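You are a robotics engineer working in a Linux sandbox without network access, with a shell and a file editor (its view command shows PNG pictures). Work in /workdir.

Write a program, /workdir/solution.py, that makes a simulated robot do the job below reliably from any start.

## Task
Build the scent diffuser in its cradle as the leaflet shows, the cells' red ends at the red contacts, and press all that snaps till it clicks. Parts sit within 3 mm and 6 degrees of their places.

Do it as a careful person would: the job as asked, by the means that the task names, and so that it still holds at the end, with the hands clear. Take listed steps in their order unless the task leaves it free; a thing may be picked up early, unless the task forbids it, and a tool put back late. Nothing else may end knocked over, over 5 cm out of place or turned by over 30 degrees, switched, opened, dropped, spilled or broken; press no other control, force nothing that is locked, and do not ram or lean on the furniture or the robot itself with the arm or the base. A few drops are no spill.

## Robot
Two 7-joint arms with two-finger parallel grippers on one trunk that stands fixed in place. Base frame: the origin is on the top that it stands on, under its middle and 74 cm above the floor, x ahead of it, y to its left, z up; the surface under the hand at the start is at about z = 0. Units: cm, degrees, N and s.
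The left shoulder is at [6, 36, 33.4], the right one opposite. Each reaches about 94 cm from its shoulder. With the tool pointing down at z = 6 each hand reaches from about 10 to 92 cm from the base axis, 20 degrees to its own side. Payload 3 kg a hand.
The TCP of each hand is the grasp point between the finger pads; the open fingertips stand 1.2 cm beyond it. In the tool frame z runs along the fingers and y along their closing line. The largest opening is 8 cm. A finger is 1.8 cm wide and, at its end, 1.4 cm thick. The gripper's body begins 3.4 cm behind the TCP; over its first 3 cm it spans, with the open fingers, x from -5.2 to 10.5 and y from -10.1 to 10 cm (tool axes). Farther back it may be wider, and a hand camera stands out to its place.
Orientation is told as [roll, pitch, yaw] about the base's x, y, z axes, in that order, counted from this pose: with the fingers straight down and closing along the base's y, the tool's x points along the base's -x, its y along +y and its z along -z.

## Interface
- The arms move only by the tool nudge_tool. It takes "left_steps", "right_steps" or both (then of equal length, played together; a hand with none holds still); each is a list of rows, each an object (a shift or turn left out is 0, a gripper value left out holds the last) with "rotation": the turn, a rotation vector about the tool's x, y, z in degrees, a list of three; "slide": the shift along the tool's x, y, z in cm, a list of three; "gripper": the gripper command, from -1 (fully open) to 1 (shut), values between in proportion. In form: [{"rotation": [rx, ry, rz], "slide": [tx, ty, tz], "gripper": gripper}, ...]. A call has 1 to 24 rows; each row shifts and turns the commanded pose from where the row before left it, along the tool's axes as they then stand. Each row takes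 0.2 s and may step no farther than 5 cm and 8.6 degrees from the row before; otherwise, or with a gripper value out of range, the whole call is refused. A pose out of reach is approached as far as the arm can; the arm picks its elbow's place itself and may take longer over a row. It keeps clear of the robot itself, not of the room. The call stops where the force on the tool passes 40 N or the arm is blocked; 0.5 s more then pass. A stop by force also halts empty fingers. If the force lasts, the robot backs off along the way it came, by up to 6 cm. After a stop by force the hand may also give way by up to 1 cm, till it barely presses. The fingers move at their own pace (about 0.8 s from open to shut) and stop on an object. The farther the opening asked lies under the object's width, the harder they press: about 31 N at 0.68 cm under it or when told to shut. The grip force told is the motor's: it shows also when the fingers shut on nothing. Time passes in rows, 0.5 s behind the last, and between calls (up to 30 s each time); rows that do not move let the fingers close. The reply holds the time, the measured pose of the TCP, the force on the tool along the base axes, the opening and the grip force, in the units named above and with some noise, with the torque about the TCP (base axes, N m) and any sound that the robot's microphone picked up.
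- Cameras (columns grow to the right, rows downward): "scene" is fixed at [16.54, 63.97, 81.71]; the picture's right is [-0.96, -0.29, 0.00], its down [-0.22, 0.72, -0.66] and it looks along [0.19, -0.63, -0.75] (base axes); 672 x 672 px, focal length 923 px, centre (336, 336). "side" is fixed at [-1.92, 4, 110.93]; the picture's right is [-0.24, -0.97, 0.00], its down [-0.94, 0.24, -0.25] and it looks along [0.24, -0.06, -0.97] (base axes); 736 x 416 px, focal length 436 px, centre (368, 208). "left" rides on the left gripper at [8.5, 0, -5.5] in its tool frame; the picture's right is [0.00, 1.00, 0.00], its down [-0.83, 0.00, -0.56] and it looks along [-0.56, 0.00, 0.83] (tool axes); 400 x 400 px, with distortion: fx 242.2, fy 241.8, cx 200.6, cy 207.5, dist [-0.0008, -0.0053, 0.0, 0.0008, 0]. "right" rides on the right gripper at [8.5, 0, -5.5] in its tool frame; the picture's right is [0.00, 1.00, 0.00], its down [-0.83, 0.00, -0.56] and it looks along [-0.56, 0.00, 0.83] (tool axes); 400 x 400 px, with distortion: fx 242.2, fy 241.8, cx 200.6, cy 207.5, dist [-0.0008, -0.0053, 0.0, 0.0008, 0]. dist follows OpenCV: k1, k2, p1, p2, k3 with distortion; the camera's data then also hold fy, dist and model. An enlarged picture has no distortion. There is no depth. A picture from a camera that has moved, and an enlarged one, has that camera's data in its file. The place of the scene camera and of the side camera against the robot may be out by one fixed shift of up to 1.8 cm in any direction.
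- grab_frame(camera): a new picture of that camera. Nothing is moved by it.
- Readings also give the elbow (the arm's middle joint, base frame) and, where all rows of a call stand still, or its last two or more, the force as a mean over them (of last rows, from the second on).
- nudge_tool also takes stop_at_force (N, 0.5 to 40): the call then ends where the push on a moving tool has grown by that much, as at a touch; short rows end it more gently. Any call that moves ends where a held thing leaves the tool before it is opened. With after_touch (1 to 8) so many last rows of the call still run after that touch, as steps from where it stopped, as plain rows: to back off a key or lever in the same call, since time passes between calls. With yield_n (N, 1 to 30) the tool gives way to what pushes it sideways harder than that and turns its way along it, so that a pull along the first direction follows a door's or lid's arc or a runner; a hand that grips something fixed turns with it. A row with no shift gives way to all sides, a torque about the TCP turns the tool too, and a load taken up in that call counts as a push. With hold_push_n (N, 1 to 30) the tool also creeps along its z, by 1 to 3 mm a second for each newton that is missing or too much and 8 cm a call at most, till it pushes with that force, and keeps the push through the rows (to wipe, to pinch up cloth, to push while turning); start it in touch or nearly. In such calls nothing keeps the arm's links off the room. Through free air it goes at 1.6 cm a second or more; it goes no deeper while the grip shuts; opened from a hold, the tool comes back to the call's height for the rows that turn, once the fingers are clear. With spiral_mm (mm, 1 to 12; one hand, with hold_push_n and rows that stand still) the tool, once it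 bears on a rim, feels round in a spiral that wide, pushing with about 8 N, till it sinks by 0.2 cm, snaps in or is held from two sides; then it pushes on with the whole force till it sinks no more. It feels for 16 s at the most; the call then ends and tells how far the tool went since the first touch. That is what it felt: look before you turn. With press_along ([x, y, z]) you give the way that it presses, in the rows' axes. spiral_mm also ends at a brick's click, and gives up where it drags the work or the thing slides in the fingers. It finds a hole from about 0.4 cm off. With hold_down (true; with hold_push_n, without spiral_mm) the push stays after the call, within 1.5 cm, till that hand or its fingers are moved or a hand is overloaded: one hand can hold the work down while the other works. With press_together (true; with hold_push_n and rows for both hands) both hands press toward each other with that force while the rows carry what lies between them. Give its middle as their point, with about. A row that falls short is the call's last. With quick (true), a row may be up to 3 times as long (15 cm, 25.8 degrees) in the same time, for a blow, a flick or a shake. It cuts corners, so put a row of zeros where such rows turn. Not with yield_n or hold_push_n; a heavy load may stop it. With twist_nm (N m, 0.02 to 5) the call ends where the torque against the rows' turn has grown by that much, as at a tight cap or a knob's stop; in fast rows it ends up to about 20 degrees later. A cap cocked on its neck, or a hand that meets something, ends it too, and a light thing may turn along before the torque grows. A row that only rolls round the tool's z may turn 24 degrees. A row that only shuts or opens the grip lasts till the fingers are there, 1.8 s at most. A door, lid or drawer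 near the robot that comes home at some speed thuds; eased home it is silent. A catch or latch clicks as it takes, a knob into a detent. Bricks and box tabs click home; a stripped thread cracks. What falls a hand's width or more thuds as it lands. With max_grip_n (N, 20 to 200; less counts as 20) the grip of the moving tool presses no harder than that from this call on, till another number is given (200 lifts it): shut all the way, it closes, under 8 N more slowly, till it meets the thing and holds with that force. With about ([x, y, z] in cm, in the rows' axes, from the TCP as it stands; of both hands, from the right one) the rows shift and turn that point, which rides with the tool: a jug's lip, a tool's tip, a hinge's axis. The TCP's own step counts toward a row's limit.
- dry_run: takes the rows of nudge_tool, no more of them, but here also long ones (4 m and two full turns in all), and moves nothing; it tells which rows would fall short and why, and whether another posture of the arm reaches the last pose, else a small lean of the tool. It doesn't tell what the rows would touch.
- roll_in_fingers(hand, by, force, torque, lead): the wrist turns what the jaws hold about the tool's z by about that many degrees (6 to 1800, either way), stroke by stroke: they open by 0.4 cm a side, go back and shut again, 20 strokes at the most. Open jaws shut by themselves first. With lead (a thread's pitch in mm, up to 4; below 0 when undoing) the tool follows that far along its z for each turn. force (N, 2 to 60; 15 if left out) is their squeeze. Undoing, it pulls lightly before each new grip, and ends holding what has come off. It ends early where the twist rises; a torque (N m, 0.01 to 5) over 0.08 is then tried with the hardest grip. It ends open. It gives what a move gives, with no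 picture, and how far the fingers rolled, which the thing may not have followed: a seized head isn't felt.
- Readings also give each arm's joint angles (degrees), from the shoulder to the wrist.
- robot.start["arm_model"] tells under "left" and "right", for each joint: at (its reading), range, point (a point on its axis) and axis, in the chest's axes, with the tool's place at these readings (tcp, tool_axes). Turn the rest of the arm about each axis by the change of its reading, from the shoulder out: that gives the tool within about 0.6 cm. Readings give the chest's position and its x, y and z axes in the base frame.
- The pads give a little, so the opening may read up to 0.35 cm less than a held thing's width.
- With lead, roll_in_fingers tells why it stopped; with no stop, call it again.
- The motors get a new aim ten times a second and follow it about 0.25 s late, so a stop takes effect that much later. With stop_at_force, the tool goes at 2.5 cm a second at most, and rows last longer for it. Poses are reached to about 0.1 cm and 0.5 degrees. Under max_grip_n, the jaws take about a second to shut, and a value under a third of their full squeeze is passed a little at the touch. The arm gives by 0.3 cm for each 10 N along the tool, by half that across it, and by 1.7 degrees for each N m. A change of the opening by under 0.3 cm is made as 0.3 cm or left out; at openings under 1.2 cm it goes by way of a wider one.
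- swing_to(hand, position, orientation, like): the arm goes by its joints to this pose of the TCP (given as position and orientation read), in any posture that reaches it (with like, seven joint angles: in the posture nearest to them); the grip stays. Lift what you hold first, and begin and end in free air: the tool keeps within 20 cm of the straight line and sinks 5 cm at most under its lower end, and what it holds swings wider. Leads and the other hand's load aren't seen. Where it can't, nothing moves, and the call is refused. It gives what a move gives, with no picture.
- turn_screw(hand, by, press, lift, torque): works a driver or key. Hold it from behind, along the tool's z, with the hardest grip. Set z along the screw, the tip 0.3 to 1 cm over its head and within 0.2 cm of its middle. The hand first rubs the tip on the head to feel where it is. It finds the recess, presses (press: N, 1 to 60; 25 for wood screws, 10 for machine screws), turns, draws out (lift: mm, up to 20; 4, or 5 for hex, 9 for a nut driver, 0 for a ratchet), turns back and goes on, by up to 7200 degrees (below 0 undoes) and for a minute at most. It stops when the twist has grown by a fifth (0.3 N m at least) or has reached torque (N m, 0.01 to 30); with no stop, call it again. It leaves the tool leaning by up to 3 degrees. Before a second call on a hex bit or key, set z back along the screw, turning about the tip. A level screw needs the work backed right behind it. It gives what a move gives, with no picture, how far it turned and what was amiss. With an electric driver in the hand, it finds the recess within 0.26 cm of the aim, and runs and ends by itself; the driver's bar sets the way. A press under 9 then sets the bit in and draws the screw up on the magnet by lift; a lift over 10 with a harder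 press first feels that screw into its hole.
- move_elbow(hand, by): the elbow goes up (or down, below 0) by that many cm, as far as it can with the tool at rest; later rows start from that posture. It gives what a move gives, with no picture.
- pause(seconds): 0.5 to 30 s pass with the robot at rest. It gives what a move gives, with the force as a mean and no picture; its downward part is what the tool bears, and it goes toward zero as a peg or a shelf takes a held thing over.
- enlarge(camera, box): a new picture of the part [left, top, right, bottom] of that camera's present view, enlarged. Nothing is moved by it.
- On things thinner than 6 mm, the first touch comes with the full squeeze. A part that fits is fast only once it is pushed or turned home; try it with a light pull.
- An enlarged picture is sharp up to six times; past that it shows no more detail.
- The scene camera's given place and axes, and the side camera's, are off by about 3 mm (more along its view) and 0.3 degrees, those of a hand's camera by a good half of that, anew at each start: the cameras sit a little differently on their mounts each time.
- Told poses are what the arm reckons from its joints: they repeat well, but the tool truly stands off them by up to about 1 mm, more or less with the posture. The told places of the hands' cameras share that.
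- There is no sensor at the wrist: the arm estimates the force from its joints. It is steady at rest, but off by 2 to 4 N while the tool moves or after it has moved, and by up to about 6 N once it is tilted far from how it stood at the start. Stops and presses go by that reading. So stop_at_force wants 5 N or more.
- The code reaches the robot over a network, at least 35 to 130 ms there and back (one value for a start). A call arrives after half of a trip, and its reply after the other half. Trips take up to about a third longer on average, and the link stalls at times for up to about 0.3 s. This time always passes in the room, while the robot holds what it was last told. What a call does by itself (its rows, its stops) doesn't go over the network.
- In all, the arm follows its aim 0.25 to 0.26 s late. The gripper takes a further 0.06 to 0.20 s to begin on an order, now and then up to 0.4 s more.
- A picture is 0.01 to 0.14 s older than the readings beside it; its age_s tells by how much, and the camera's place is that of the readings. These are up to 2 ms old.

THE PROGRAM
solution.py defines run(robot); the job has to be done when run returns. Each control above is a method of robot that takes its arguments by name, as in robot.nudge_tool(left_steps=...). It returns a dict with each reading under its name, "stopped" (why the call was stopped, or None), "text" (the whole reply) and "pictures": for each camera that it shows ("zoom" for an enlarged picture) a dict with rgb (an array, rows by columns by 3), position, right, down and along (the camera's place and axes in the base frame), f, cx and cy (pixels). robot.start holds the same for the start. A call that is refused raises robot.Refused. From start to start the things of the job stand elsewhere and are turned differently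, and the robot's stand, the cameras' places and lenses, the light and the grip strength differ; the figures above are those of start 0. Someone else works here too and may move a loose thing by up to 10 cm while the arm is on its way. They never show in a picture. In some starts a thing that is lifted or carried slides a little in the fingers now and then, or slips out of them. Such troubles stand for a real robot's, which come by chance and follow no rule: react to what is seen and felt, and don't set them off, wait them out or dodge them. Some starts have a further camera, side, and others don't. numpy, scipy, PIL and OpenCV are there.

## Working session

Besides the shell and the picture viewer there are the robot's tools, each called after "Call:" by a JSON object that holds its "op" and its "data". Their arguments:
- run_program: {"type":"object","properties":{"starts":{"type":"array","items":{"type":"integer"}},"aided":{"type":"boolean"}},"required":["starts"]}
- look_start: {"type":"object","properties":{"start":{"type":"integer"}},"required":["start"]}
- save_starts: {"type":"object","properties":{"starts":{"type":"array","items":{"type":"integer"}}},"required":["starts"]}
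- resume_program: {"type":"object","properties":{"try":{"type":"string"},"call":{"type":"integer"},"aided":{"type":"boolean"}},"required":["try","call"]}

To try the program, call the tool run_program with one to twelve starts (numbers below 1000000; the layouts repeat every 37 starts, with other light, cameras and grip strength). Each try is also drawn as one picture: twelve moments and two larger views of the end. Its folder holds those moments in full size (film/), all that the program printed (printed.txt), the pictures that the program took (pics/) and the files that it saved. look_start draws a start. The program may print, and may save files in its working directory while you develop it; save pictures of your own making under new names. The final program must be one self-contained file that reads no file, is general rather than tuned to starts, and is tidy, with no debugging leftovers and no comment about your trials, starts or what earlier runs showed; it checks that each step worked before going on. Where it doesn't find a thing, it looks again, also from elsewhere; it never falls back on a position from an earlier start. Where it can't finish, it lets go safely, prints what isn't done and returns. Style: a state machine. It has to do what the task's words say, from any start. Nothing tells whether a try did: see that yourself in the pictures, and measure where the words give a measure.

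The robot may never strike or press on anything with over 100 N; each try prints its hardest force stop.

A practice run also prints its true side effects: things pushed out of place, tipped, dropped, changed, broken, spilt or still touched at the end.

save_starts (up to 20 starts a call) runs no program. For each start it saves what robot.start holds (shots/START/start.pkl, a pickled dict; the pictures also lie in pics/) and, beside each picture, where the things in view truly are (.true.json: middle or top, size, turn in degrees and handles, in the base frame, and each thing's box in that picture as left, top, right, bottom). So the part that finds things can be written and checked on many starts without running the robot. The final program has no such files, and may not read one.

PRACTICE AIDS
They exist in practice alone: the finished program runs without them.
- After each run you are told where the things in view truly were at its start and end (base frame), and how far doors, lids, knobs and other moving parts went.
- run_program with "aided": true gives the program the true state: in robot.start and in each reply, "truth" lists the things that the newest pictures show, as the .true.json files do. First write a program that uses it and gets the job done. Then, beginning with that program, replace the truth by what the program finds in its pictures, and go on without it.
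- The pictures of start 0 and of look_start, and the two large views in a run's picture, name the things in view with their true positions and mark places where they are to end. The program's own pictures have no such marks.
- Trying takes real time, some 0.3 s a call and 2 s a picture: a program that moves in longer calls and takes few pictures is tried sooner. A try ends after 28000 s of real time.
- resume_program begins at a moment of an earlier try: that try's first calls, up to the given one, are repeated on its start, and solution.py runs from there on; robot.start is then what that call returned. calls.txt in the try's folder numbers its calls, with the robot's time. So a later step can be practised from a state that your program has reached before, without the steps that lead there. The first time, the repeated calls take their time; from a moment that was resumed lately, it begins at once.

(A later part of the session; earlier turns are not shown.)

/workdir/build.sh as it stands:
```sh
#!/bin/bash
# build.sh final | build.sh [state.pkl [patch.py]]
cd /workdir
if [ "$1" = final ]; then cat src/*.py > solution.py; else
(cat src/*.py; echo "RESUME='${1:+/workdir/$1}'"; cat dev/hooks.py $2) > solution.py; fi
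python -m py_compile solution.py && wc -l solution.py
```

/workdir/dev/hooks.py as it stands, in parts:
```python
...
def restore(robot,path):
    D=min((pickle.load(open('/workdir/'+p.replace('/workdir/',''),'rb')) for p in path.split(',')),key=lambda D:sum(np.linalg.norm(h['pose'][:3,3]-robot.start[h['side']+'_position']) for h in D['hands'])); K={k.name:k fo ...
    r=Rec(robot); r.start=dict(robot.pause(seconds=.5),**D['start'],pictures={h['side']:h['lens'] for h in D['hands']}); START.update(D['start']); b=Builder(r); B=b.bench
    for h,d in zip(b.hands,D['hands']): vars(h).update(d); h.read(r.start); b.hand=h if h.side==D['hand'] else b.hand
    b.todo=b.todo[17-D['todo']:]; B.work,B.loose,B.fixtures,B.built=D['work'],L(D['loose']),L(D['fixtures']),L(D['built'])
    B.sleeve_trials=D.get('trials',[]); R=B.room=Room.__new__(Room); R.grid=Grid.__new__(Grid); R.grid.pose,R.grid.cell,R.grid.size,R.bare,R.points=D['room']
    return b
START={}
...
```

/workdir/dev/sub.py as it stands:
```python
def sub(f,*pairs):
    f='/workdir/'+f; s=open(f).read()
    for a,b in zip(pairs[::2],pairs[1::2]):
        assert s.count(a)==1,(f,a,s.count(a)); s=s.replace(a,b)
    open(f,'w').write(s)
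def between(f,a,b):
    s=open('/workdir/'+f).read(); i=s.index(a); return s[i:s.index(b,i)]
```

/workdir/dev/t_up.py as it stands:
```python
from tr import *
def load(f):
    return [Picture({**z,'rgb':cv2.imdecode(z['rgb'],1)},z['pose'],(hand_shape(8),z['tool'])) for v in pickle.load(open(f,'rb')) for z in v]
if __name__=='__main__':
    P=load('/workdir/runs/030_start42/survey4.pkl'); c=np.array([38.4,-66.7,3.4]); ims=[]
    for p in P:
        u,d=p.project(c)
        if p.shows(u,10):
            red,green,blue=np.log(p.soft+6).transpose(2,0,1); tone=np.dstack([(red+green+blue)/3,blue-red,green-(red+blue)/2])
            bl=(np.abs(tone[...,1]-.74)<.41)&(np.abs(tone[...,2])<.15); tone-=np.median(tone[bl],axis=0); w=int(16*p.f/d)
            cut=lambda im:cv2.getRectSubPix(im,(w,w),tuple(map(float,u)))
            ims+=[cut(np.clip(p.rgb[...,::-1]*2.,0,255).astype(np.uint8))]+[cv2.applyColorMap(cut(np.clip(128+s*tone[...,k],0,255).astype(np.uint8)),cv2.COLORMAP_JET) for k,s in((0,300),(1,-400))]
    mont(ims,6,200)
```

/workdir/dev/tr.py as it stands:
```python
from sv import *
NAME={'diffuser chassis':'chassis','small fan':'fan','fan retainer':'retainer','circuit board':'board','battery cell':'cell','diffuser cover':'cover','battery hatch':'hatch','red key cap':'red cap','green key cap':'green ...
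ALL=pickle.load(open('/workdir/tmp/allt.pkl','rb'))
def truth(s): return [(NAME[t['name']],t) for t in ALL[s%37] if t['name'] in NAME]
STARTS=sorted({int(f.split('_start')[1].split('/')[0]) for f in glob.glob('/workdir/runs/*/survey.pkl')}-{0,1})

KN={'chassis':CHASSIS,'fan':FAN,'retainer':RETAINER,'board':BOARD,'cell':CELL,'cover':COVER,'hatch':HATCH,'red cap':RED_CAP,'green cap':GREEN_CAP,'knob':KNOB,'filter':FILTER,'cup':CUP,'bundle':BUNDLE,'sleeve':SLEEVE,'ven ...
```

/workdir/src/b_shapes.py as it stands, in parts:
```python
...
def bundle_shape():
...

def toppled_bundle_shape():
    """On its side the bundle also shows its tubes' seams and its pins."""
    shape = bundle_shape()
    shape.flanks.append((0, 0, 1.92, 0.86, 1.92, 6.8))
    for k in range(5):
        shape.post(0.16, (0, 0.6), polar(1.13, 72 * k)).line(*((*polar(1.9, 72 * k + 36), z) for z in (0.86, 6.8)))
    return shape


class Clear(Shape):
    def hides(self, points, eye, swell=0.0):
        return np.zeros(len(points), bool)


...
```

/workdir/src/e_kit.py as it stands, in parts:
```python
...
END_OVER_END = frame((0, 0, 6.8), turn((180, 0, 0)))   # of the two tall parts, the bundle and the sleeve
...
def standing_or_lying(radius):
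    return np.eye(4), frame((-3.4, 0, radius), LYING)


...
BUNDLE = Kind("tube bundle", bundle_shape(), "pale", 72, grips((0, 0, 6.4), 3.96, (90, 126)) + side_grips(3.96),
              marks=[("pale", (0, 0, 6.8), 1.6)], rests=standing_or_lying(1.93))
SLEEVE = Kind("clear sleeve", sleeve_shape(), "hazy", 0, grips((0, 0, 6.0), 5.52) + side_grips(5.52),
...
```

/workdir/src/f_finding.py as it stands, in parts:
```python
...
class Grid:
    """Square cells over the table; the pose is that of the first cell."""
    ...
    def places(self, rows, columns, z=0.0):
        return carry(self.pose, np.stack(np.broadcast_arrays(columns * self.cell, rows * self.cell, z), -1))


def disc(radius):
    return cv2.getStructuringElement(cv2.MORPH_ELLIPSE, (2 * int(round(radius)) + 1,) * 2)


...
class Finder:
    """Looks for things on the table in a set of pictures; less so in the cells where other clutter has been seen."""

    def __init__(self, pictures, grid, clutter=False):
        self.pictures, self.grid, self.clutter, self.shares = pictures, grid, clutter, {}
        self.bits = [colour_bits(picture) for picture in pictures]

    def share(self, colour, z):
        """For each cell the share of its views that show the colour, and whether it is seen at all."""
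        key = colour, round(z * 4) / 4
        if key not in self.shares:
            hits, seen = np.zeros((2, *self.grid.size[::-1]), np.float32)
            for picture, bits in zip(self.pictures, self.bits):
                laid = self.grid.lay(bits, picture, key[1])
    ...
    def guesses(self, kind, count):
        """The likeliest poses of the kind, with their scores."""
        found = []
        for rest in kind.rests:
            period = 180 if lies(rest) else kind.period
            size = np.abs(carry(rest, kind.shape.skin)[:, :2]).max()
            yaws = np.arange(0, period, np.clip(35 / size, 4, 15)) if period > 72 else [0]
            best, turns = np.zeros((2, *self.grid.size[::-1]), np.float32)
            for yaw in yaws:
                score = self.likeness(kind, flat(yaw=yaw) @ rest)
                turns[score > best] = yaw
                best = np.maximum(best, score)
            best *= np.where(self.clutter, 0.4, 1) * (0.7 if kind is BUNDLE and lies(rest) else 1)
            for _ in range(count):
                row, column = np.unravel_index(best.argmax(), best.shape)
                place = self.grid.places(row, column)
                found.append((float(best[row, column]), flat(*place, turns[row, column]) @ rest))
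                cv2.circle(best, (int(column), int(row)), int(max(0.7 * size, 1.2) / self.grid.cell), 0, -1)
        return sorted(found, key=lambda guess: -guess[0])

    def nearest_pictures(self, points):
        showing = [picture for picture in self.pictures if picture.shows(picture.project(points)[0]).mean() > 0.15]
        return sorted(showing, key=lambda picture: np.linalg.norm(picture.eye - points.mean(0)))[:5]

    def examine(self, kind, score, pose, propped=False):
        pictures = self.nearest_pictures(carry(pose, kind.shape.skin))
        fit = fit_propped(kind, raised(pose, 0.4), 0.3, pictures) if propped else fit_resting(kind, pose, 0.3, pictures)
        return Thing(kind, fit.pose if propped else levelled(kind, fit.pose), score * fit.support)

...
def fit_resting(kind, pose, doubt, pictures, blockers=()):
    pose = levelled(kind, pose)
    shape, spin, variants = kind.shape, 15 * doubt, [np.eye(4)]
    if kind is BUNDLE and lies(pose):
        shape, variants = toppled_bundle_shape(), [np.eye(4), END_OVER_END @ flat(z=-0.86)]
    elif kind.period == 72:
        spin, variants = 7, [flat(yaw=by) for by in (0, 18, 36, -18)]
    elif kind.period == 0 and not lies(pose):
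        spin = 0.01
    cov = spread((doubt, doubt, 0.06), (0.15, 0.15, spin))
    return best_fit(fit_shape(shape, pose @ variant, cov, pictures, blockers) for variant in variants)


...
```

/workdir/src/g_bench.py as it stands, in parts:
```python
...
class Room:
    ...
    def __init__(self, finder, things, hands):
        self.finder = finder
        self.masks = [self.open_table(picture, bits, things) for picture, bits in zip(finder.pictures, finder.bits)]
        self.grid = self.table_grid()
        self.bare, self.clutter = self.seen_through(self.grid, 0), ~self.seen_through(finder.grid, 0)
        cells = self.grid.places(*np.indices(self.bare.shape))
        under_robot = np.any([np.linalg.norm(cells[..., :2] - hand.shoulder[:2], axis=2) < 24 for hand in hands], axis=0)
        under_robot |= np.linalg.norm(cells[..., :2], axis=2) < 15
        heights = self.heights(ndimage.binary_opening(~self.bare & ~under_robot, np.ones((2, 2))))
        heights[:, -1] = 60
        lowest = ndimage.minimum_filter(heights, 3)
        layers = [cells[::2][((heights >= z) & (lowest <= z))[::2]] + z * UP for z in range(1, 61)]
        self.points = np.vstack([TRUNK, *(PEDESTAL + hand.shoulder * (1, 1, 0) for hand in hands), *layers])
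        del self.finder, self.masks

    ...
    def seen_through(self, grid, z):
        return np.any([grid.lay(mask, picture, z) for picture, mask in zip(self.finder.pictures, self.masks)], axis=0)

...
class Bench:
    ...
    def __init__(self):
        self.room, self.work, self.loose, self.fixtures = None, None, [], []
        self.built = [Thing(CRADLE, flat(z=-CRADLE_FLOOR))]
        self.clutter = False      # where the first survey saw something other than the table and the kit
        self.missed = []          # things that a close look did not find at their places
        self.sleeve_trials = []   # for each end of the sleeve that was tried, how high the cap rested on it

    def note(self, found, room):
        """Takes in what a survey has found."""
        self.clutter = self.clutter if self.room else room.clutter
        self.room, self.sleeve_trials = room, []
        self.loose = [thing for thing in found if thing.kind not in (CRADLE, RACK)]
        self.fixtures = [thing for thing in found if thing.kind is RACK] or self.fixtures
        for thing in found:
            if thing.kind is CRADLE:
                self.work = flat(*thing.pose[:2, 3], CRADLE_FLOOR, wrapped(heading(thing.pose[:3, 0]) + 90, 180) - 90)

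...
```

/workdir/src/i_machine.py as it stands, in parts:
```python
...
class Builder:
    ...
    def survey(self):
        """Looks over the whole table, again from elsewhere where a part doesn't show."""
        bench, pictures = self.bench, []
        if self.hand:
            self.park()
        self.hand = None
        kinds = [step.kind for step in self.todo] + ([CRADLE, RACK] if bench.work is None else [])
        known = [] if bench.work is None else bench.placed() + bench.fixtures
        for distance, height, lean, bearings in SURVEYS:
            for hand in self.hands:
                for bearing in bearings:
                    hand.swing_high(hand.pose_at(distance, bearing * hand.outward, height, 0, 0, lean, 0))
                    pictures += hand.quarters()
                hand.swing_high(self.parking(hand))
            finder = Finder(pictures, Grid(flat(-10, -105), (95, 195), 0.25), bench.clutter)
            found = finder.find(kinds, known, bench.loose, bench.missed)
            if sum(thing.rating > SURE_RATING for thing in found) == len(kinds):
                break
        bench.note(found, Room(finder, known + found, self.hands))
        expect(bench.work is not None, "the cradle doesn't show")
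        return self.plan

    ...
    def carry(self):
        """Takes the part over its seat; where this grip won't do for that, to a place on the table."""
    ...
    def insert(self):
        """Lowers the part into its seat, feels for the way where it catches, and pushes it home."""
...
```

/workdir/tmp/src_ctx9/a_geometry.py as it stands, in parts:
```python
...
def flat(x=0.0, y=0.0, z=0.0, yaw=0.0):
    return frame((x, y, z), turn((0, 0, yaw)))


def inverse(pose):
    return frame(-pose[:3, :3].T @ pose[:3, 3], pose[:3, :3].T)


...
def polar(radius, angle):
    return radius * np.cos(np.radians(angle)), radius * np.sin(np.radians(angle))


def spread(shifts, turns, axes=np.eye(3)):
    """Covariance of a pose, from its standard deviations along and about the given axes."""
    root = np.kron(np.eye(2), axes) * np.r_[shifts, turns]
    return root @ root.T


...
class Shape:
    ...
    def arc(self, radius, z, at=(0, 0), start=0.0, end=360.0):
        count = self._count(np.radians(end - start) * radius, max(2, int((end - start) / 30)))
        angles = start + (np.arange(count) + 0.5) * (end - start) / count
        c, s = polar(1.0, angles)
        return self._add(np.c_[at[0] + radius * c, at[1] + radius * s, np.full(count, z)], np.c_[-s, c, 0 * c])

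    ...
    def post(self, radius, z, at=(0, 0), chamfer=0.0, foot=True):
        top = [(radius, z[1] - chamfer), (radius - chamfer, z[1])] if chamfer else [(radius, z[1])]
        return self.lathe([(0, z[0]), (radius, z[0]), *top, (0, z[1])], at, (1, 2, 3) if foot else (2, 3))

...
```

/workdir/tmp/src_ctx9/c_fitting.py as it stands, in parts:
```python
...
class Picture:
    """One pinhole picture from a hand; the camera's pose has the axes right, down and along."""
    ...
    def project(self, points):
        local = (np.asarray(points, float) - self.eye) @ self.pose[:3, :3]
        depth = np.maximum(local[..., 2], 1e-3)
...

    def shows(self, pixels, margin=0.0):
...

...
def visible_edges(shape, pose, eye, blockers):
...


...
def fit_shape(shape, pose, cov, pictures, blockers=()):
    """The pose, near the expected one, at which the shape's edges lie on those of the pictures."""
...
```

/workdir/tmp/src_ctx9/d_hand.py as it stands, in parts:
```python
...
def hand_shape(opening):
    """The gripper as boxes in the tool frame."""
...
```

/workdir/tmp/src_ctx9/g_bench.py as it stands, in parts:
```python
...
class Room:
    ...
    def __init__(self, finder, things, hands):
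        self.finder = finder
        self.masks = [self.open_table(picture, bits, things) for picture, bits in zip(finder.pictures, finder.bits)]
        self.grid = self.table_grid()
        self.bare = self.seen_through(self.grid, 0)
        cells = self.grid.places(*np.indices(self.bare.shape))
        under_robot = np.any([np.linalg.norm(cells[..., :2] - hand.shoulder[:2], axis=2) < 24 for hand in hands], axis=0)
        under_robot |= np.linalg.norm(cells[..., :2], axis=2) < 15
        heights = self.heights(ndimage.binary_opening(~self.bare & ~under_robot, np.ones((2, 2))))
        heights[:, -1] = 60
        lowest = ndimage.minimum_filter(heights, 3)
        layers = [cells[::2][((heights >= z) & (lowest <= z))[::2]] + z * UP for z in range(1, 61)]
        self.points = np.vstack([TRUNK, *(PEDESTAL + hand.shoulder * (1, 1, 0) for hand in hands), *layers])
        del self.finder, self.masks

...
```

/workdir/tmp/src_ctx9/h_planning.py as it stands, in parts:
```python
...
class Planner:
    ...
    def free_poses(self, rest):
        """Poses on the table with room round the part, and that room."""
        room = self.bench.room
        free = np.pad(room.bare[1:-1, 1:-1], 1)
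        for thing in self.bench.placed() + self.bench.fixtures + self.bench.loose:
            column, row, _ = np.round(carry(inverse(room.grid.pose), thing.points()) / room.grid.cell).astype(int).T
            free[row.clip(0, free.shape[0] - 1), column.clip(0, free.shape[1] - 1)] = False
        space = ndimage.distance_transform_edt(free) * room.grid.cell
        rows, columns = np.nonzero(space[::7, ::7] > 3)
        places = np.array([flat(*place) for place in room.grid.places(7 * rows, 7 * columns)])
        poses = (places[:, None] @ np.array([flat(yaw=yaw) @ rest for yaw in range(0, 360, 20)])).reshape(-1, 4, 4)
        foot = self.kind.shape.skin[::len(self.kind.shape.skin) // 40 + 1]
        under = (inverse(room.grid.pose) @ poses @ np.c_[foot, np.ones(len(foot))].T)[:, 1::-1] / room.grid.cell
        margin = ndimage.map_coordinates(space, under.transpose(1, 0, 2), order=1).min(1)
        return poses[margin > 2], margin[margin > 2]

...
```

```bash
cd /workdir; ls runs | tail -3; cut -c1-250 runs/036_start77/log.txt | head -50; cat tmp/t_plan.out | tail -5
```

```text
034_start100
035_start100
036_start77
== step 14 tube bundle call 0 t 0 real 2
  found 3/3 in 6s cap(45,-64)0.47 sleeve(25,-86)0.28 bundle(35,-83)0.13
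  plan bundle right cost 1.4 at [ 34.58 -84.42   1.93] yaw 77 lean 46 final False call 45
    001_bundle_approach_at s0.30 n589 p4 d[ 0.12  0.41  0.04 -0.07 -0.21 -1.8 ] #0 of [0.3 0.3]
  !! approach: the tube bundle is not where it was call 53 t 933 (array([ 34.57, -84.43,   8.2 ]), 7.98, [-52.1, 25.5, -3.7, 128.2, -103.5, 31.7, -36.0])
  found 3/3 in 6s cap(45,-64)0.46 sleeve(25,-85)0.28 bundle(76,-90)0.08
  found 3/3 in 8s cap(45,-64)0.45 sleeve(25,-85)0.29 bundle(76,-98)0.08
  !! plan: no way to take the part call 156 t 1010 None
  found 3/3 in 6s cap(45,-64)0.46 sleeve(25,-85)0.28 bundle(71,70)0.07
  found 3/3 in 8s cap(45,-64)0.46 sleeve(25,-86)0.28 bundle(76,-98)0.08
  !! plan: no way to take the part call 252 t 1092 None
  found 3/3 in 6s cap(45,-64)0.47 sleeve(25,-85)0.28 bundle(75,-96)0.09
  found 3/3 in 8s cap(45,-64)0.45 sleeve(25,-86)0.28 bundle(75,-97)0.08
  !! plan: no way to take the part call 348 t 1171 None
  found 3/3 in 6s cap(45,-64)0.46 sleeve(25,-85)0.28 bundle(75,-97)0.09
  found 3/3 in 8s cap(45,-64)0.45 sleeve(25,-85)0.29 bundle(76,-96)0.09
  !! plan: no way to take the part call 444 t 1250 None
  found 3/3 in 6s cap(45,-64)0.47 sleeve(25,-85)0.27 bundle(75,-101)0.10
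  found 3/3 in 8s cap(45,-64)0.45 sleeve(25,-85)0.29 bundle(76,-99)0.08
  !! plan: no way to take the part call 540 t 1328 None
  found 3/3 in 6s cap(45,-64)0.46 sleeve(25,-85)0.28 bundle(75,-101)0.08
  found 3/3 in 7s cap(45,-64)0.44 sleeve(25,-85)0.28 bundle(-5,-104)0.07
  plan bundle right cost 0.1 at [  -5.58 -101.03    1.93] yaw -75 lean 0 final False call 636
    002_bundle_approach_at s0.05 n969 p4 d[ 0.23  0.12 -0.    0.    0.01 -2.07] #0 of [0.05 0.05]
  !! approach: the tube bundle is not where it was call 644 t 1421 (array([  -5.56, -101.04,    8.16]), 7.98, [-102.3, 38.7, 2.4, 101.2, -2.6, 40.0, -23.2])
  found 3/3 in 6s cap(45,-64)0.46 sleeve(25,-85)0.28 bundle(71,70)0.09
  found 3/3 in 7s cap(45,-64)0.45 sleeve(25,-85)0.28 bundle(76,-97)0.08
  !! plan: no way to take the part call 747 t 1498 None
  found 3/3 in 6s cap(45,-64)0.47 sleeve(25,-85)0.27 bundle(75,-98)0.08
  found 3/3 in 8s cap(45,-64)0.46 sleeve(25,-85)0.28 bundle(75,-93)0.08
  plan bundle right cost 17.3 at [ 74.63 -93.51   6.93] yaw -237 lean 54 final False call 843
    003_bundle_approach_at s0.06 n695 p1 d[ 0.   -0.08  0.    0.01 -0.   -0.25] #0 of [0.06 0.1 ]
  !! approach: the tube bundle is not where it was call 848 t 1595 (array([ 71.52, -88.88,  10.9 ]), 7.98, [-45.3, 60.4, 5.8, 67.9, -98.5, 14.9, -76.7])
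  found 3/3 in 6s cap(45,-64)0.46 sleeve(25,-85)0.28 bundle(76,-101)0.07
  found 3/3 in 8s cap(45,-64)0.44 sleeve(25,-85)0.29 bundle(75,-98)0.08
  !! plan: no way to take the part call 952 t 1674 None
  found 3/3 in 6s cap(45,-64)0.46 sleeve(25,-85)0.29 bundle(75,-97)0.08
  found 3/3 in 8s cap(45,-64)0.44 sleeve(25,-85)0.28 bundle(76,-98)0.08
  !! plan: no way to take the part call 1048 t 1750 None
  found 3/3 in 6s cap(45,-64)0.47 sleeve(25,-85)0.29 bundle(75,-101)0.09
  found 3/3 in 8s cap(45,-64)0.45 sleeve(25,-85)0.28 bundle(75,-97)0.08
  !! plan: no way to take the part call 1144 t 1828 None
  found 3/3 in 6s cap(45,-64)0.46 sleeve(25,-85)0.28 bundle(75,-98)0.08
  found 3/3 in 7s cap(45,-64)0.46 sleeve(25,-85)0.28 bundle(76,-98)0.08
  !! plan: this step has taken too many tries call 1240 t 1907 None
END todo 3 call 1240 t 1907 real 1181
cpu 241.362969859 MB 379
100 (30,-36) 36s knob:l5/22dn2,0,0>4 slee:r0~,l1/46d~,Tr0>0,r1/44d~,r1/46d~,Tr0>0,r0/22d>3
101 (25,-1) 32s slee:l0~,r1/46d~,Tr1/15d>2,r1/44d~,r2/54d~,Tr1/15d>2,r0>0
102 (24,9) 89s reta:l2/8dn-2,8,0>2 pad:l3/46dn-1,0,0~,l0>0
105 (30,9) 22s 
116 (29,-36) 18s slee:r0~,r1/46d~,Tr0>0,r1/44d~,r1/46d~,Tr0>0,r0/22d>3 cap:r0/16d>5
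```

```bash
cd /workdir && python - <<'E'
import cv2
im=cv2.imread('runs/036_start77/f001_bundle_approach_at.jpg'); print(im.shape); cv2.imwrite('tmp/m.png',cv2.resize(im,None,fx=.75,fy=.75,interpolation=cv2.INTER_AREA))
E
cut -c1-170 tmp/t_plan.out
```

```text
(800, 1200, 3)
39 (25,4) 39s slee:l0~,r1/46d~,Tr0>0,r1/44d~,r2/54d~,Tr0>0,r0>0
40 (30,-46) 24s cell:r2/30d>5 cell:r0~,l0/8d>5 hatc:r7/30dn-2,0,0>2
41 (29,-6) 21s 
42 (30,-36) 17s slee:r0~,r1/46d~,Tr0>0,r1/44d~,r1/46d~,Tr0>0,r0/22d>2
43 (30,-16) 26s slee:r0~,r1/46d~,Tr0>0,r1/44d~,r1/46d~,Tr0>0,l0>0
44 (29,-6) 20s 
45 (29,14) 20s 
46 (30,-6) 21s 
47 (30,-26) 35s reta:r0/16d>6 cap:l7/22dn2,-24,0>2 slee:r0~,r1/46d~,Tr0>0,l1/44d~,l1/46d~,Tr0>0,l0>1
48 (30,-6) 24s cove:l3/30dn0,16,0~,l0>0
49 (30,14) 22s 
50 (30,4) 22s 
51 (30,-6) 21s 
52 (30,-6) 28s slee:r0~,r1/46d~,Tr0>0,r1/44d~,r1/46d~,Tr0>0,r0>0
53 (25,-1) 35s 
54 (29,-6) 31s 
55 (30,4) 21s 
56 (30,-6) 24s slee:r0~,r2/54d~,Tr2/30d>2,r1/44d~,l2/46d~,Tr2/30d>2,l0>0
57 (29,-36) 15s fan:r15/46dn0,-24,0.3~,r0/22d>3
58 (30,14) 26s chas:r4/30dn0,16,0>3 cell:l5/4dn0,0,0~,r0>1 slee:r0~,r2/46d~,Tr0>0,r1/44d~,l1/46d~,Tl0>0,l0>0
59 (30,4) 26s 
60 (30,4) 25s chas:r3/30dn0,-8,0>2 cell:l6/27d~,r0>0
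61 (29,4) 24s slee:r2/46dn0,8,0~,Tr0>0,r1/44d~,l1/46d~,Tl0>0,l0>0
62 (30,4) 25s slee:l0~,r1/46d~,Tr0>0,r1/44d~,l2/46d~,Tl0>0,l0>0
63 (30,-36) 37s knob:l5/22dn2,0,0>4 slee:r0~,l1/46d~,Tr0>0,r1/44d~,r1/46d~,Tr0>0,r0/22d>2
64 (25,-1) 31s slee:l0~,r1/46d~,Tr1/15d>2,r1/44d~,r2/54d~,Tr1/15d>2,r0>0
65 (25,9) 83s reta:l2/8dn-2,8,0>2 pad:l3/46dn-1,0,0~,l0>0
66 (30,14) 30s 
67 (25,-1) 22s slee:r0/15d~,r1/46d~,Tr0>0,r1/44d~,r2/54d~,Tr0>0,r0>0
68 (30,9) 21s 
74 (30,-6) 27s 
75 (30,-46) 23s cell:r0/8d~,l0/8d>5 cap:r6/30dn-2,0,0>2
77 (30,-46) 25s cell:r2/30d>6 cell:r0~,l0/8d>5 hatc:r7/30dn-2,8,0>2
78 (30,-6) 21s 
79 (30,-36) 17s slee:r0~,r1/46d~,Tr0>0,r1/44d~,r1/46d~,Tr0>0,r0/22d>2 cap:r0/15d>5
100 (30,-36) 36s knob:l5/22dn2,0,0>4 slee:r0~,l1/46d~,Tr0>0,r1/44d~,r1/46d~,Tr0>0,r0/22d>3
101 (25,-1) 32s slee:l0~,r1/46d~,Tr1/15d>2,r1/44d~,r2/54d~,Tr1/15d>2,r0>0
102 (24,9) 89s reta:l2/8dn-2,8,0>2 pad:l3/46dn-1,0,0~,l0>0
105 (30,9) 22s 
116 (29,-36) 18s slee:r0~,r1/46d~,Tr0>0,r1/44d~,r1/46d~,Tr0>0,r0/22d>3 cap:r0/16d>5
```

View /workdir/tmp/m.png

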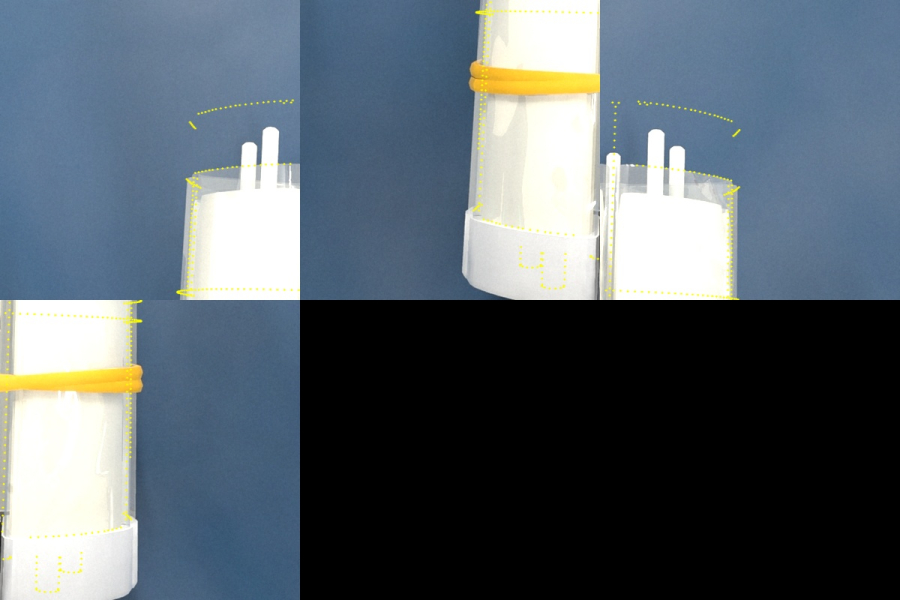

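```bash
cd /workdir/dev && cat > t_ly3.py <<'E'
from t_up import *
def un(z): return Picture({**z,'rgb':cv2.imdecode(z['rgb'],1)},z['pose'],(hand_shape(z['opening']),z['tool']))
pose,cov,fp,sup,pics,bl,built=pickle.load(open('/workdir/runs/036_start77/f001_bundle_approach_at.pkl','rb')); pics=[un(z) for z in pics]
S=toppled_bundle_shape(); best=None
for dz in (-.86,0,.45,.9):
    G=fit_shape(S,pose@END_OVER_END@flat(z=dz),spread((.3,.3,.06),(.15,.15,4)),pics,[pics[0].hand]); print(dz,round(G.support,2),carry(G.pose,(0,0,3.4)),G.pose[:3,2])
    if best is None or G.support>best.support: best=G
print('old',carry(pose,(0,0,3.4)),pose[:3,2])
# mosaic in the plane of the axis
ims=[]
for p in pics:
    im=np.clip(p.rgb[:,:,::-1]*.9,0,255).astype(np.uint8).copy(); u=p.project(visible_edges(S,best.pose,p.eye,[])[0])[0]
    for q in u[p.shows(u)]: cv2.circle(im,(int(q[0]*16),int(q[1]*16)),16,(0,0,255),-1,cv2.LINE_AA,4)
    ims.append(im)
cv2.imwrite('../tmp/m.png',np.vstack([np.hstack([ims[0],ims[2]]),np.hstack([ims[1],ims[3]])]))
E
python t_ly3.py
```

```text
-0.86 0.2 [ 33.687 -87.789   1.929] [ 0.244  0.97  -0.   ]
0 0.38 [ 34.113 -86.081   1.958] [ 0.258  0.966 -0.001]
0.45 0.38 [ 34.113 -86.081   1.959] [ 0.258  0.966 -0.001]
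0.9 0.38 [ 34.114 -86.081   1.958] [ 0.258  0.966 -0.001]
old [ 34.087 -86.568   1.93 ] [-0.222 -0.975  0.   ]
```

View /workdir/tmp/m.png

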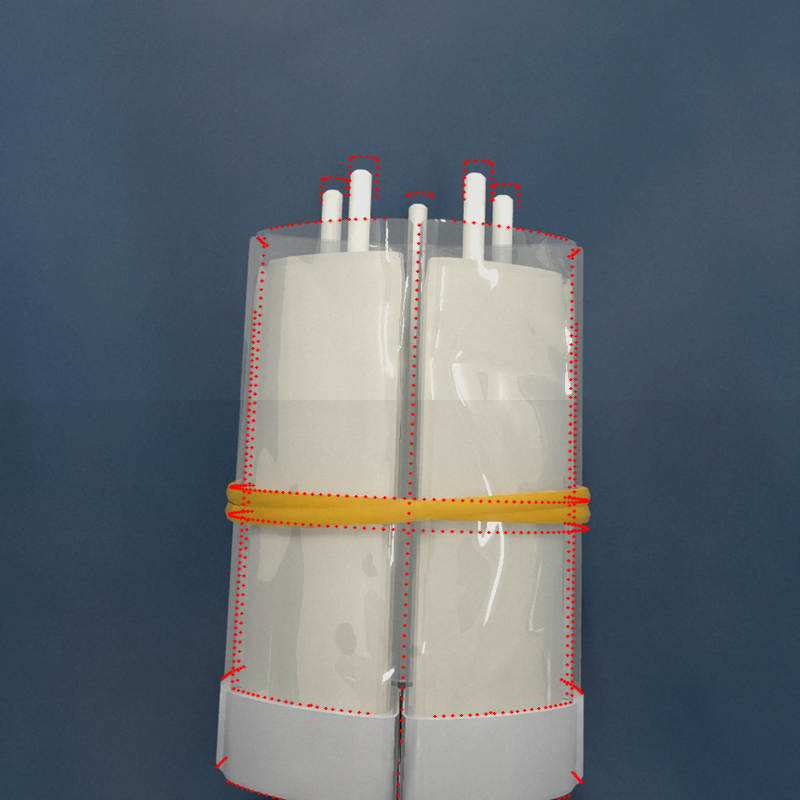

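```bash
cd /workdir && python - <<'E'
import sys; sys.path.insert(0,'dev')
from sub import sub,between
sub('src/b_shapes.py',between('src/b_shapes.py','def toppled_bundle_shape','class Clear'),'''def toppled_bundle_shape():
    """On its side the bundle also shows its flanks, its wicks and where the filling ends."""
    shape = bundle_shape()
    shape.flanks += [(0, 0, 2.0, 0.86, 2.0, 5.87), (0, 0, 2.05, 5.87, 2.05, 6.8)]
    for k in range(5):
        shape.post(0.115, (0.16, 0.7), polar(1.13, 72 * k)).arc(1.83, 1.25, start=72 * k - 28, end=72 * k + 28)
    return shape


''')
sub('src/f_finding.py','[np.eye(4), END_OVER_END @ flat(z=-0.86)]','[np.eye(4), END_OVER_END]')
E
cd dev; python t_ly3.py; cat > t_ly4.py <<'E'
from t_up import *
def un(z): return Picture({**z,'rgb':cv2.imdecode(z['rgb'],1)},z['pose'],(hand_shape(z['opening']),z['tool']))
pose,cov,fp,sup,pics,bl,built=pickle.load(open('/workdir/runs/036_start77/f001_bundle_approach_at.pkl','rb')); pics=[un(z) for z in pics]
print('wrong way',fit_shape(toppled_bundle_shape(),pose,spread((.3,.3,.06),(.15,.15,4)),pics,[pics[0].hand]).support)
for d in (.25,.7): G=fit_resting(BUNDLE,pose,d,pics,[pics[0].hand]); print(G.support,G.pose[:3,2])
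for k in (1,2,3,4):
    P=load(f'/workdir/runs/033_start77/survey{k}.pkl'); F=Finder(P,None); pp=F.nearest_pictures(carry(G.pose,BUNDLE.shape.skin))
    print([round(fit_shape(toppled_bundle_shape(),G.pose@v,spread((.3,.3,.06),(.15,.15,4)),pp).support,2) for v in (np.eye(4),END_OVER_END)])
E
python t_ly4.py
```

```text
-0.86 0.23 [ 33.682 -87.777   2.066] [0.253 0.968 0.001]
0 0.51 [ 34.126 -86.084   2.015] [ 0.254  0.967 -0.   ]
0.45 0.51 [ 34.126 -86.083   2.016] [ 0.253  0.967 -0.   ]
0.9 0.53 [ 34.128 -86.07    2.073] [0.253 0.968 0.   ]
old [ 34.087 -86.568   1.93 ] [-0.222 -0.975  0.   ]
wrong way 0.2883828580379486
0.5107086896896362 [ 0.253  0.967 -0.   ]
0.5109325647354126 [ 0.254  0.967 -0.   ]
[0.33, 0.3]
[0.44, 0.36]
[0.34, 0.31]
[0.45, 0.36]
```

View /workdir/tmp/m.png

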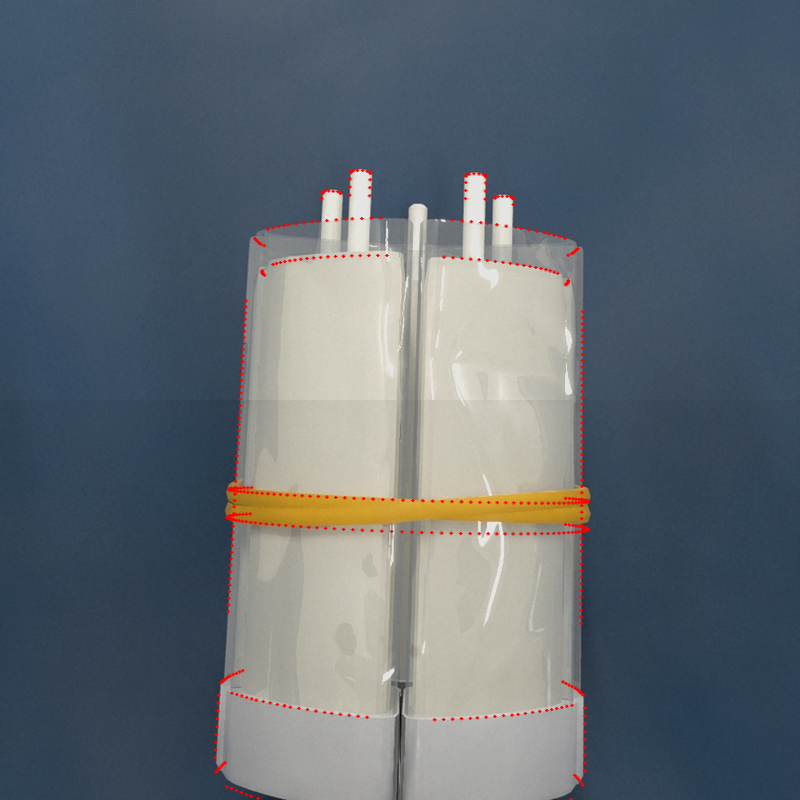

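```bash
cd /workdir && python - <<'E'
import sys; sys.path.insert(0,'dev')
from sub import sub,between
sub('src/e_kit.py','standing_or_lying(1.93)','standing_or_lying(1.97)')
sub('src/f_finding.py','''    """Looks for things on the table in a set of pictures; less so in the cells where other clutter has been seen."""

    def __init__(self, pictures, grid, clutter=False):
        self.pictures, self.grid, self.clutter, self.shares = pictures, grid, clutter, {}
''','''    """Looks for things in a set of pictures; less so where the room is known to hold something else."""

    def __init__(self, pictures, grid, room=None):
        self.pictures, self.grid, self.shares = pictures, grid, {}
        self.weights = np.where(room.bare_at(grid.all_places()), 1, 0.4) if room else 1
''','best *= np.where(self.clutter, 0.4, 1) * (0.7','best *= self.weights * (0.7',
'''

def disc(radius):''','''
    def all_places(self):
        return self.places(*np.indices(self.size[::-1]))

    def values_at(self, values, places):
        """What the cells hold under these places; 0 outside the grid."""
        cells = carry(inverse(self.pose), places)[..., 1::-1] / self.cell
        return ndimage.map_coordinates(values, np.moveaxis(cells, -1, 0), float, order=1)


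def disc(radius):''')
sub('src/f_finding.py','np.where(room.bare_at(grid.all_places()), 1, 0.4)','0.4 + 0.6 * room.grid.values_at(room.bare, grid.all_places())')
sub('src/g_bench.py','self.bare, self.clutter = self.seen_through(self.grid, 0), ~self.seen_through(finder.grid, 0)','self.bare = self.seen_through(self.grid, 0)',
'cells = self.grid.places(*np.indices(self.bare.shape))','cells = self.grid.all_places()',
'''        self.clutter = False      # where the first survey saw something other than the table and the kit
''','''        self.first_room = None
''','''        self.clutter = self.clutter if self.room else room.clutter
        self.room, self.sleeve_trials = room, []
''','''        self.first_room, self.room, self.sleeve_trials = self.first_room or room, room, []
''')
sub('src/i_machine.py','bench.clutter','bench.first_room')
sub('src/h_planning.py','''        under = (inverse(room.grid.pose) @ poses @ np.c_[foot, np.ones(len(foot))].T)[:, 1::-1] / room.grid.cell
        margin = ndimage.map_coordinates(space, under.transpose(1, 0, 2), order=1).min(1)
''','''        margin = room.grid.values_at(space, foot @ poses[:, :3, :3].transpose(0, 2, 1) + poses[:, None, :3, 3]).min(1)
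''')
sub('dev/hooks.py',"R.bare,R.points=D['room']\n","R.bare,R.points=D['room']; B.first_room=R\n")
E
cat > dev/p_topple.py <<'E'
def patch(b):
    b.step=b.todo[0]; b.hand=b.hands[1]
    return b.survey
E
./build.sh runs/033_start77/state_966.pkl dev/p_topple.py; cd dev; timeout 300 python t_plan.py 42 | cut -c1-200
```

```text
2180 solution.py
42 (30,-36) 18s slee:r0~,r1/46d~,Tr0>0,r1/44d~,r1/46d~,Tr0>0,r0/22d>2
```

Call:
{"op": "resume_program", "data": {"try": "033_start77", "call": 989, "aided": true}}

```text
start 77: the program ran to its end; ended at 1881 s after 1226 calls; force stops 0; side effects: none; picture: runs/037_start77/film.png
truly, at the start (base frame, cm): diffuser chassis middle [21.4, -19.1, 1.6], turned -148.0 degrees; small fan middle [37.8, -30.2, 0.5], turned -146.0 degrees; circuit board middle [46.2, -24.1, 1.4], turned 41.0 degrees; filter pad middle [43.7, -47.3, 0.5], turned 65.0 degrees; scented tube bundle middle [43.8, -81.0, 3.4], turned 80.0 degrees; fan retainer middle [38.2, -51.5, 0.5], turned -98.0 degrees; fan retainer middle [33.0, -11.2, 0.5], turned 11.0 degrees; battery cell middle [37.8, -39.2, 0.7], turned 111.0 degrees; battery cell middle [48.2, -37.3, 0.7], turned -42.0 degrees; diffuser cover middle [16.1, -67.8, 1.7], turned -114.0 degrees; battery hatch middle [16.6, -49.7, 0.8], turned -156.0 degrees; speed knob middle [52.2, -47.4, 0.8], turned -73.0 degrees; green key cap middle [28.7, -30.6, 0.6], turned -139.0 degrees; red key cap middle [51.9, -54.3, 0.6], turned -9.0 degrees; turret cup middle [57.8, -79.1, 1.7], turned -90.0 degrees; clear sleeve middle [21.8, -83.7, 2.8], turned 55.0 degrees
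truly, at the end (base frame, cm): diffuser chassis middle [29.6, -46.0, 2.2], turned -90.0 degrees; scented tube bundle middle [34.2, -86.1, 1.9], turned -15.0 degrees; diffuser cover middle [29.6, -46.0, 3.2], turned -90.0 degrees; battery hatch middle [29.5, -40.4, 4.8], turned -90.0 degrees; speed knob middle [30.4, -46.0, 5.3], turned 153.0 degrees; green key cap middle [28.3, -44.9, 5.1], turned 146.0 degrees; red key cap middle [28.3, -47.1, 5.1], turned 171.0 degrees; turret cup middle [29.6, -51.5, 6.1], turned 53.0 degrees; clear sleeve middle [21.8, -83.7, 2.8], turned 55.0 degrees; vent cap middle [44.5, -63.7, 1.0], turned 96.0 degrees
Not done: tube bundle, clear sleeve, vent cap
```

```bash
cd /workdir; cut -c1-250 runs/037_start77/log.txt | head -24
```

```text
== step 14 tube bundle call 0 t 0 real 0
  found 3/3 in 6s cap(45,-64)0.46 sleeve(25,-85)0.28 bundle(35,-84)0.13
  plan bundle right cost 3.0 at [ 34.31 -85.3    1.97] yaw 78 lean 46 final False call 45
    001_bundle_approach_at s0.26 n480 p4 d[-0.07 -0.4   0.1  -0.01  0.   -2.6 ] #0 of [0.26 0.28]
  !! approach: the tube bundle is not where it was call 53 t 928 (array([ 34.31, -85.3 ,   8.25]), 7.98, [-52.8, 26.0, -4.1, 127.2, -105.2, 30.5, -36.2])
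  found 3/3 in 6s cap(45,-64)0.47 sleeve(24,-86)0.29 bundle(75,-95)0.08
     ~ moved #114 survey leaflet [ 66.8 -43.5  13.3] y-93.0 t0 -> [65.1 44.9 13.3] y-86.0 t0
     ~ moved #141 survey leaflet [65.1 44.9 13.3] y-86.0 t0 -> [ 66.8 -43.5  13.3] y-93.0 t0
  found 3/3 in 8s cap(45,-64)0.47 sleeve(25,-85)0.29 bundle(76,-92)0.08
  plan bundle right cost 7.2 at [ 74.89 -93.17   6.63] yaw -225 lean 54 final False call 156
    002_bundle_approach_at s0.09 n700 p1 d[ 0.59 -0.04  0.01 -0.    0.02  8.4 ] #0 of [0.09 0.1 ]
  !! approach: the tube bundle is not where it was call 161 t 1026 (array([ 70.51, -88.96,  10.93]), 7.98, [-45.6, 62.2, 0.5, 63.7, -106.3, -0.3, -74.4])
  found 3/3 in 6s cap(45,-64)0.46 sleeve(25,-85)0.26 bundle(75,-97)0.08
     ~ moved #223 survey leaflet [ 66.8 -43.5  13.3] y-93.0 t0 -> [65.1 44.9 13.3] y-86.0 t0
     ~ moved #250 survey leaflet [65.1 44.9 13.3] y-86.0 t0 -> [ 66.8 -43.5  13.3] y-93.0 t0
  found 3/3 in 8s cap(45,-64)0.46 sleeve(25,-86)0.29 bundle(75,-97)0.08
  !! plan: no way to take the part call 265 t 1107 None
  found 3/3 in 6s cap(45,-64)0.47 sleeve(25,-85)0.28 bundle(75,-96)0.08
     ~ moved #319 survey leaflet [ 66.8 -43.5  13.3] y-93.0 t0 -> [65.1 44.9 13.3] y-86.0 t0
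     ~ moved #346 survey leaflet [65.1 44.9 13.3] y-86.0 t0 -> [ 66.8 -43.5  13.3] y-93.0 t0
  found 3/3 in 6s cap(45,-64)0.44 sleeve(25,-86)0.28 bundle(76,-104)0.07
  !! plan: no way to take the part call 361 t 1185 None
  found 3/3 in 6s cap(45,-64)0.46 sleeve(25,-85)0.28 bundle(75,-97)0.08
     ~ moved #415 survey leaflet [ 66.8 -43.5  13.3] y-93.0 t0 -> [65.1 44.9 13.3] y-86.0 t0
```

```bash
cd /workdir && python - <<'E'
import sys; sys.path.insert(0,'dev')
from sub import sub,between
sub('src/f_finding.py','''        shape, variants = toppled_bundle_shape(), [np.eye(4), END_OVER_END]
''','''        shape = toppled_bundle_shape()
        variants = [end @ flat(z=along) for end in (np.eye(4), END_OVER_END) for along in (0, -0.8, 0.8, -1.6, 1.6)]
''')
E
cd dev; cat > t_ly4.py <<'E'
from t_up import *
def un(z): return Picture({**z,'rgb':cv2.imdecode(z['rgb'],1)},z['pose'],(hand_shape(z['opening']),z['tool']))
for r in ('036','037'):
    pose,cov,fp,sup,pics,bl,built=pickle.load(open(f'/workdir/runs/{r}_start77/f001_bundle_approach_at.pkl','rb')); pics=[un(z) for z in pics]
    for d in (.25,.7): G=fit_resting(BUNDLE,pose,d,pics,[pics[0].hand]); print(round(G.support,2),carry(G.pose,(0,0,3.4)),G.pose[:3,2])
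for f in ['033_start77/survey1','033_start77/survey2','033_start77/survey3','036_start77/survey','037_start77/survey']:
    P=load(f'/workdir/runs/{f}.pkl'); F=Finder(P,Grid(flat(-10,-105),(95,195),.25)); import time; t0=time.time()
    for s,p in F.guesses(BUNDLE,4):
        if np.linalg.norm(p[:2,3]-(34,-86))<7: t=F.examine(BUNDLE,s,p); print(f,round(s,2),round(t.rating,2),carry(t.pose,(0,0,3.4)),t.pose[:3,2],round(time.time()-t0,1))
E
python t_ly4.py
```

```text
0.53 [ 34.128 -86.07    2.074] [ 0.253  0.968 -0.   ]
0.53 [ 34.128 -86.07    2.074] [ 0.253  0.968 -0.   ]
0.49 [ 34.094 -86.086   2.057] [0.254 0.967 0.001]
0.49 [ 34.093 -86.088   2.053] [0.254 0.967 0.001]
033_start77/survey1 0.39 0.13 [ 33.855 -87.422   1.97 ] [-0.207 -0.978  0.   ] 2.3
033_start77/survey2 0.35 0.15 [ 34.256 -85.952   1.97 ] [0.248 0.969 0.   ] 3.1
033_start77/survey3 0.38 0.13 [ 34.248 -85.972   1.97 ] [0.235 0.972 0.   ] 2.6
036_start77/survey 0.39 0.13 [ 34.254 -85.964   1.97 ] [0.23  0.973 0.   ] 2.1
037_start77/survey 0.38 0.13 [ 34.437 -85.122   1.97 ] [-0.23  -0.973  0.   ] 2.2
```

```bash
cd /workdir && cat > dev/p_topple.py <<'E'
def patch(b):
    b.step=b.todo[0]; b.hand=b.hands[1]; b.patience=18
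    return b.survey
E
./build.sh runs/033_start77/state_966.pkl dev/p_topple.py
```

```text
2181 solution.py
```

Call:
{"op": "resume_program", "data": {"try": "033_start77", "call": 989, "aided": true}}

```text
start 77: the program ran to its end; ended at 1523 s after 752 calls; force stops 0; side effects: none; picture: runs/038_start77/film.png
truly, at the start (base frame, cm): diffuser chassis middle [21.4, -19.1, 1.6], turned -148.0 degrees; small fan middle [37.8, -30.2, 0.5], turned -146.0 degrees; circuit board middle [46.2, -24.1, 1.4], turned 41.0 degrees; filter pad middle [43.7, -47.3, 0.5], turned 65.0 degrees; scented tube bundle middle [43.8, -81.0, 3.4], turned 80.0 degrees; fan retainer middle [38.2, -51.5, 0.5], turned -98.0 degrees; fan retainer middle [33.0, -11.2, 0.5], turned 11.0 degrees; battery cell middle [37.8, -39.2, 0.7], turned 111.0 degrees; battery cell middle [48.2, -37.3, 0.7], turned -42.0 degrees; diffuser cover middle [16.1, -67.8, 1.7], turned -114.0 degrees; battery hatch middle [16.6, -49.7, 0.8], turned -156.0 degrees; speed knob middle [52.2, -47.4, 0.8], turned -73.0 degrees; green key cap middle [28.7, -30.6, 0.6], turned -139.0 degrees; red key cap middle [51.9, -54.3, 0.6], turned -9.0 degrees; turret cup middle [57.8, -79.1, 1.7], turned -90.0 degrees; clear sleeve middle [21.8, -83.7, 2.8], turned 55.0 degrees
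truly, at the end (base frame, cm): diffuser chassis middle [29.6, -46.0, 2.2], turned -90.0 degrees; scented tube bundle middle [29.6, -51.5, 8.9], turned -18.0 degrees; diffuser cover middle [29.6, -46.0, 3.2], turned -90.0 degrees; battery hatch middle [29.5, -40.4, 4.8], turned -90.0 degrees; speed knob middle [30.4, -46.0, 5.3], turned 153.0 degrees; green key cap middle [28.3, -44.9, 5.1], turned 146.0 degrees; red key cap middle [28.3, -47.1, 5.1], turned 171.0 degrees; turret cup middle [29.6, -51.5, 6.1], turned 53.0 degrees; clear sleeve middle [29.6, -51.5, 9.7], turned -146.0 degrees; vent cap middle [29.6, -51.5, 13.5], turned 54.0 degrees
The diffuser is built.
```

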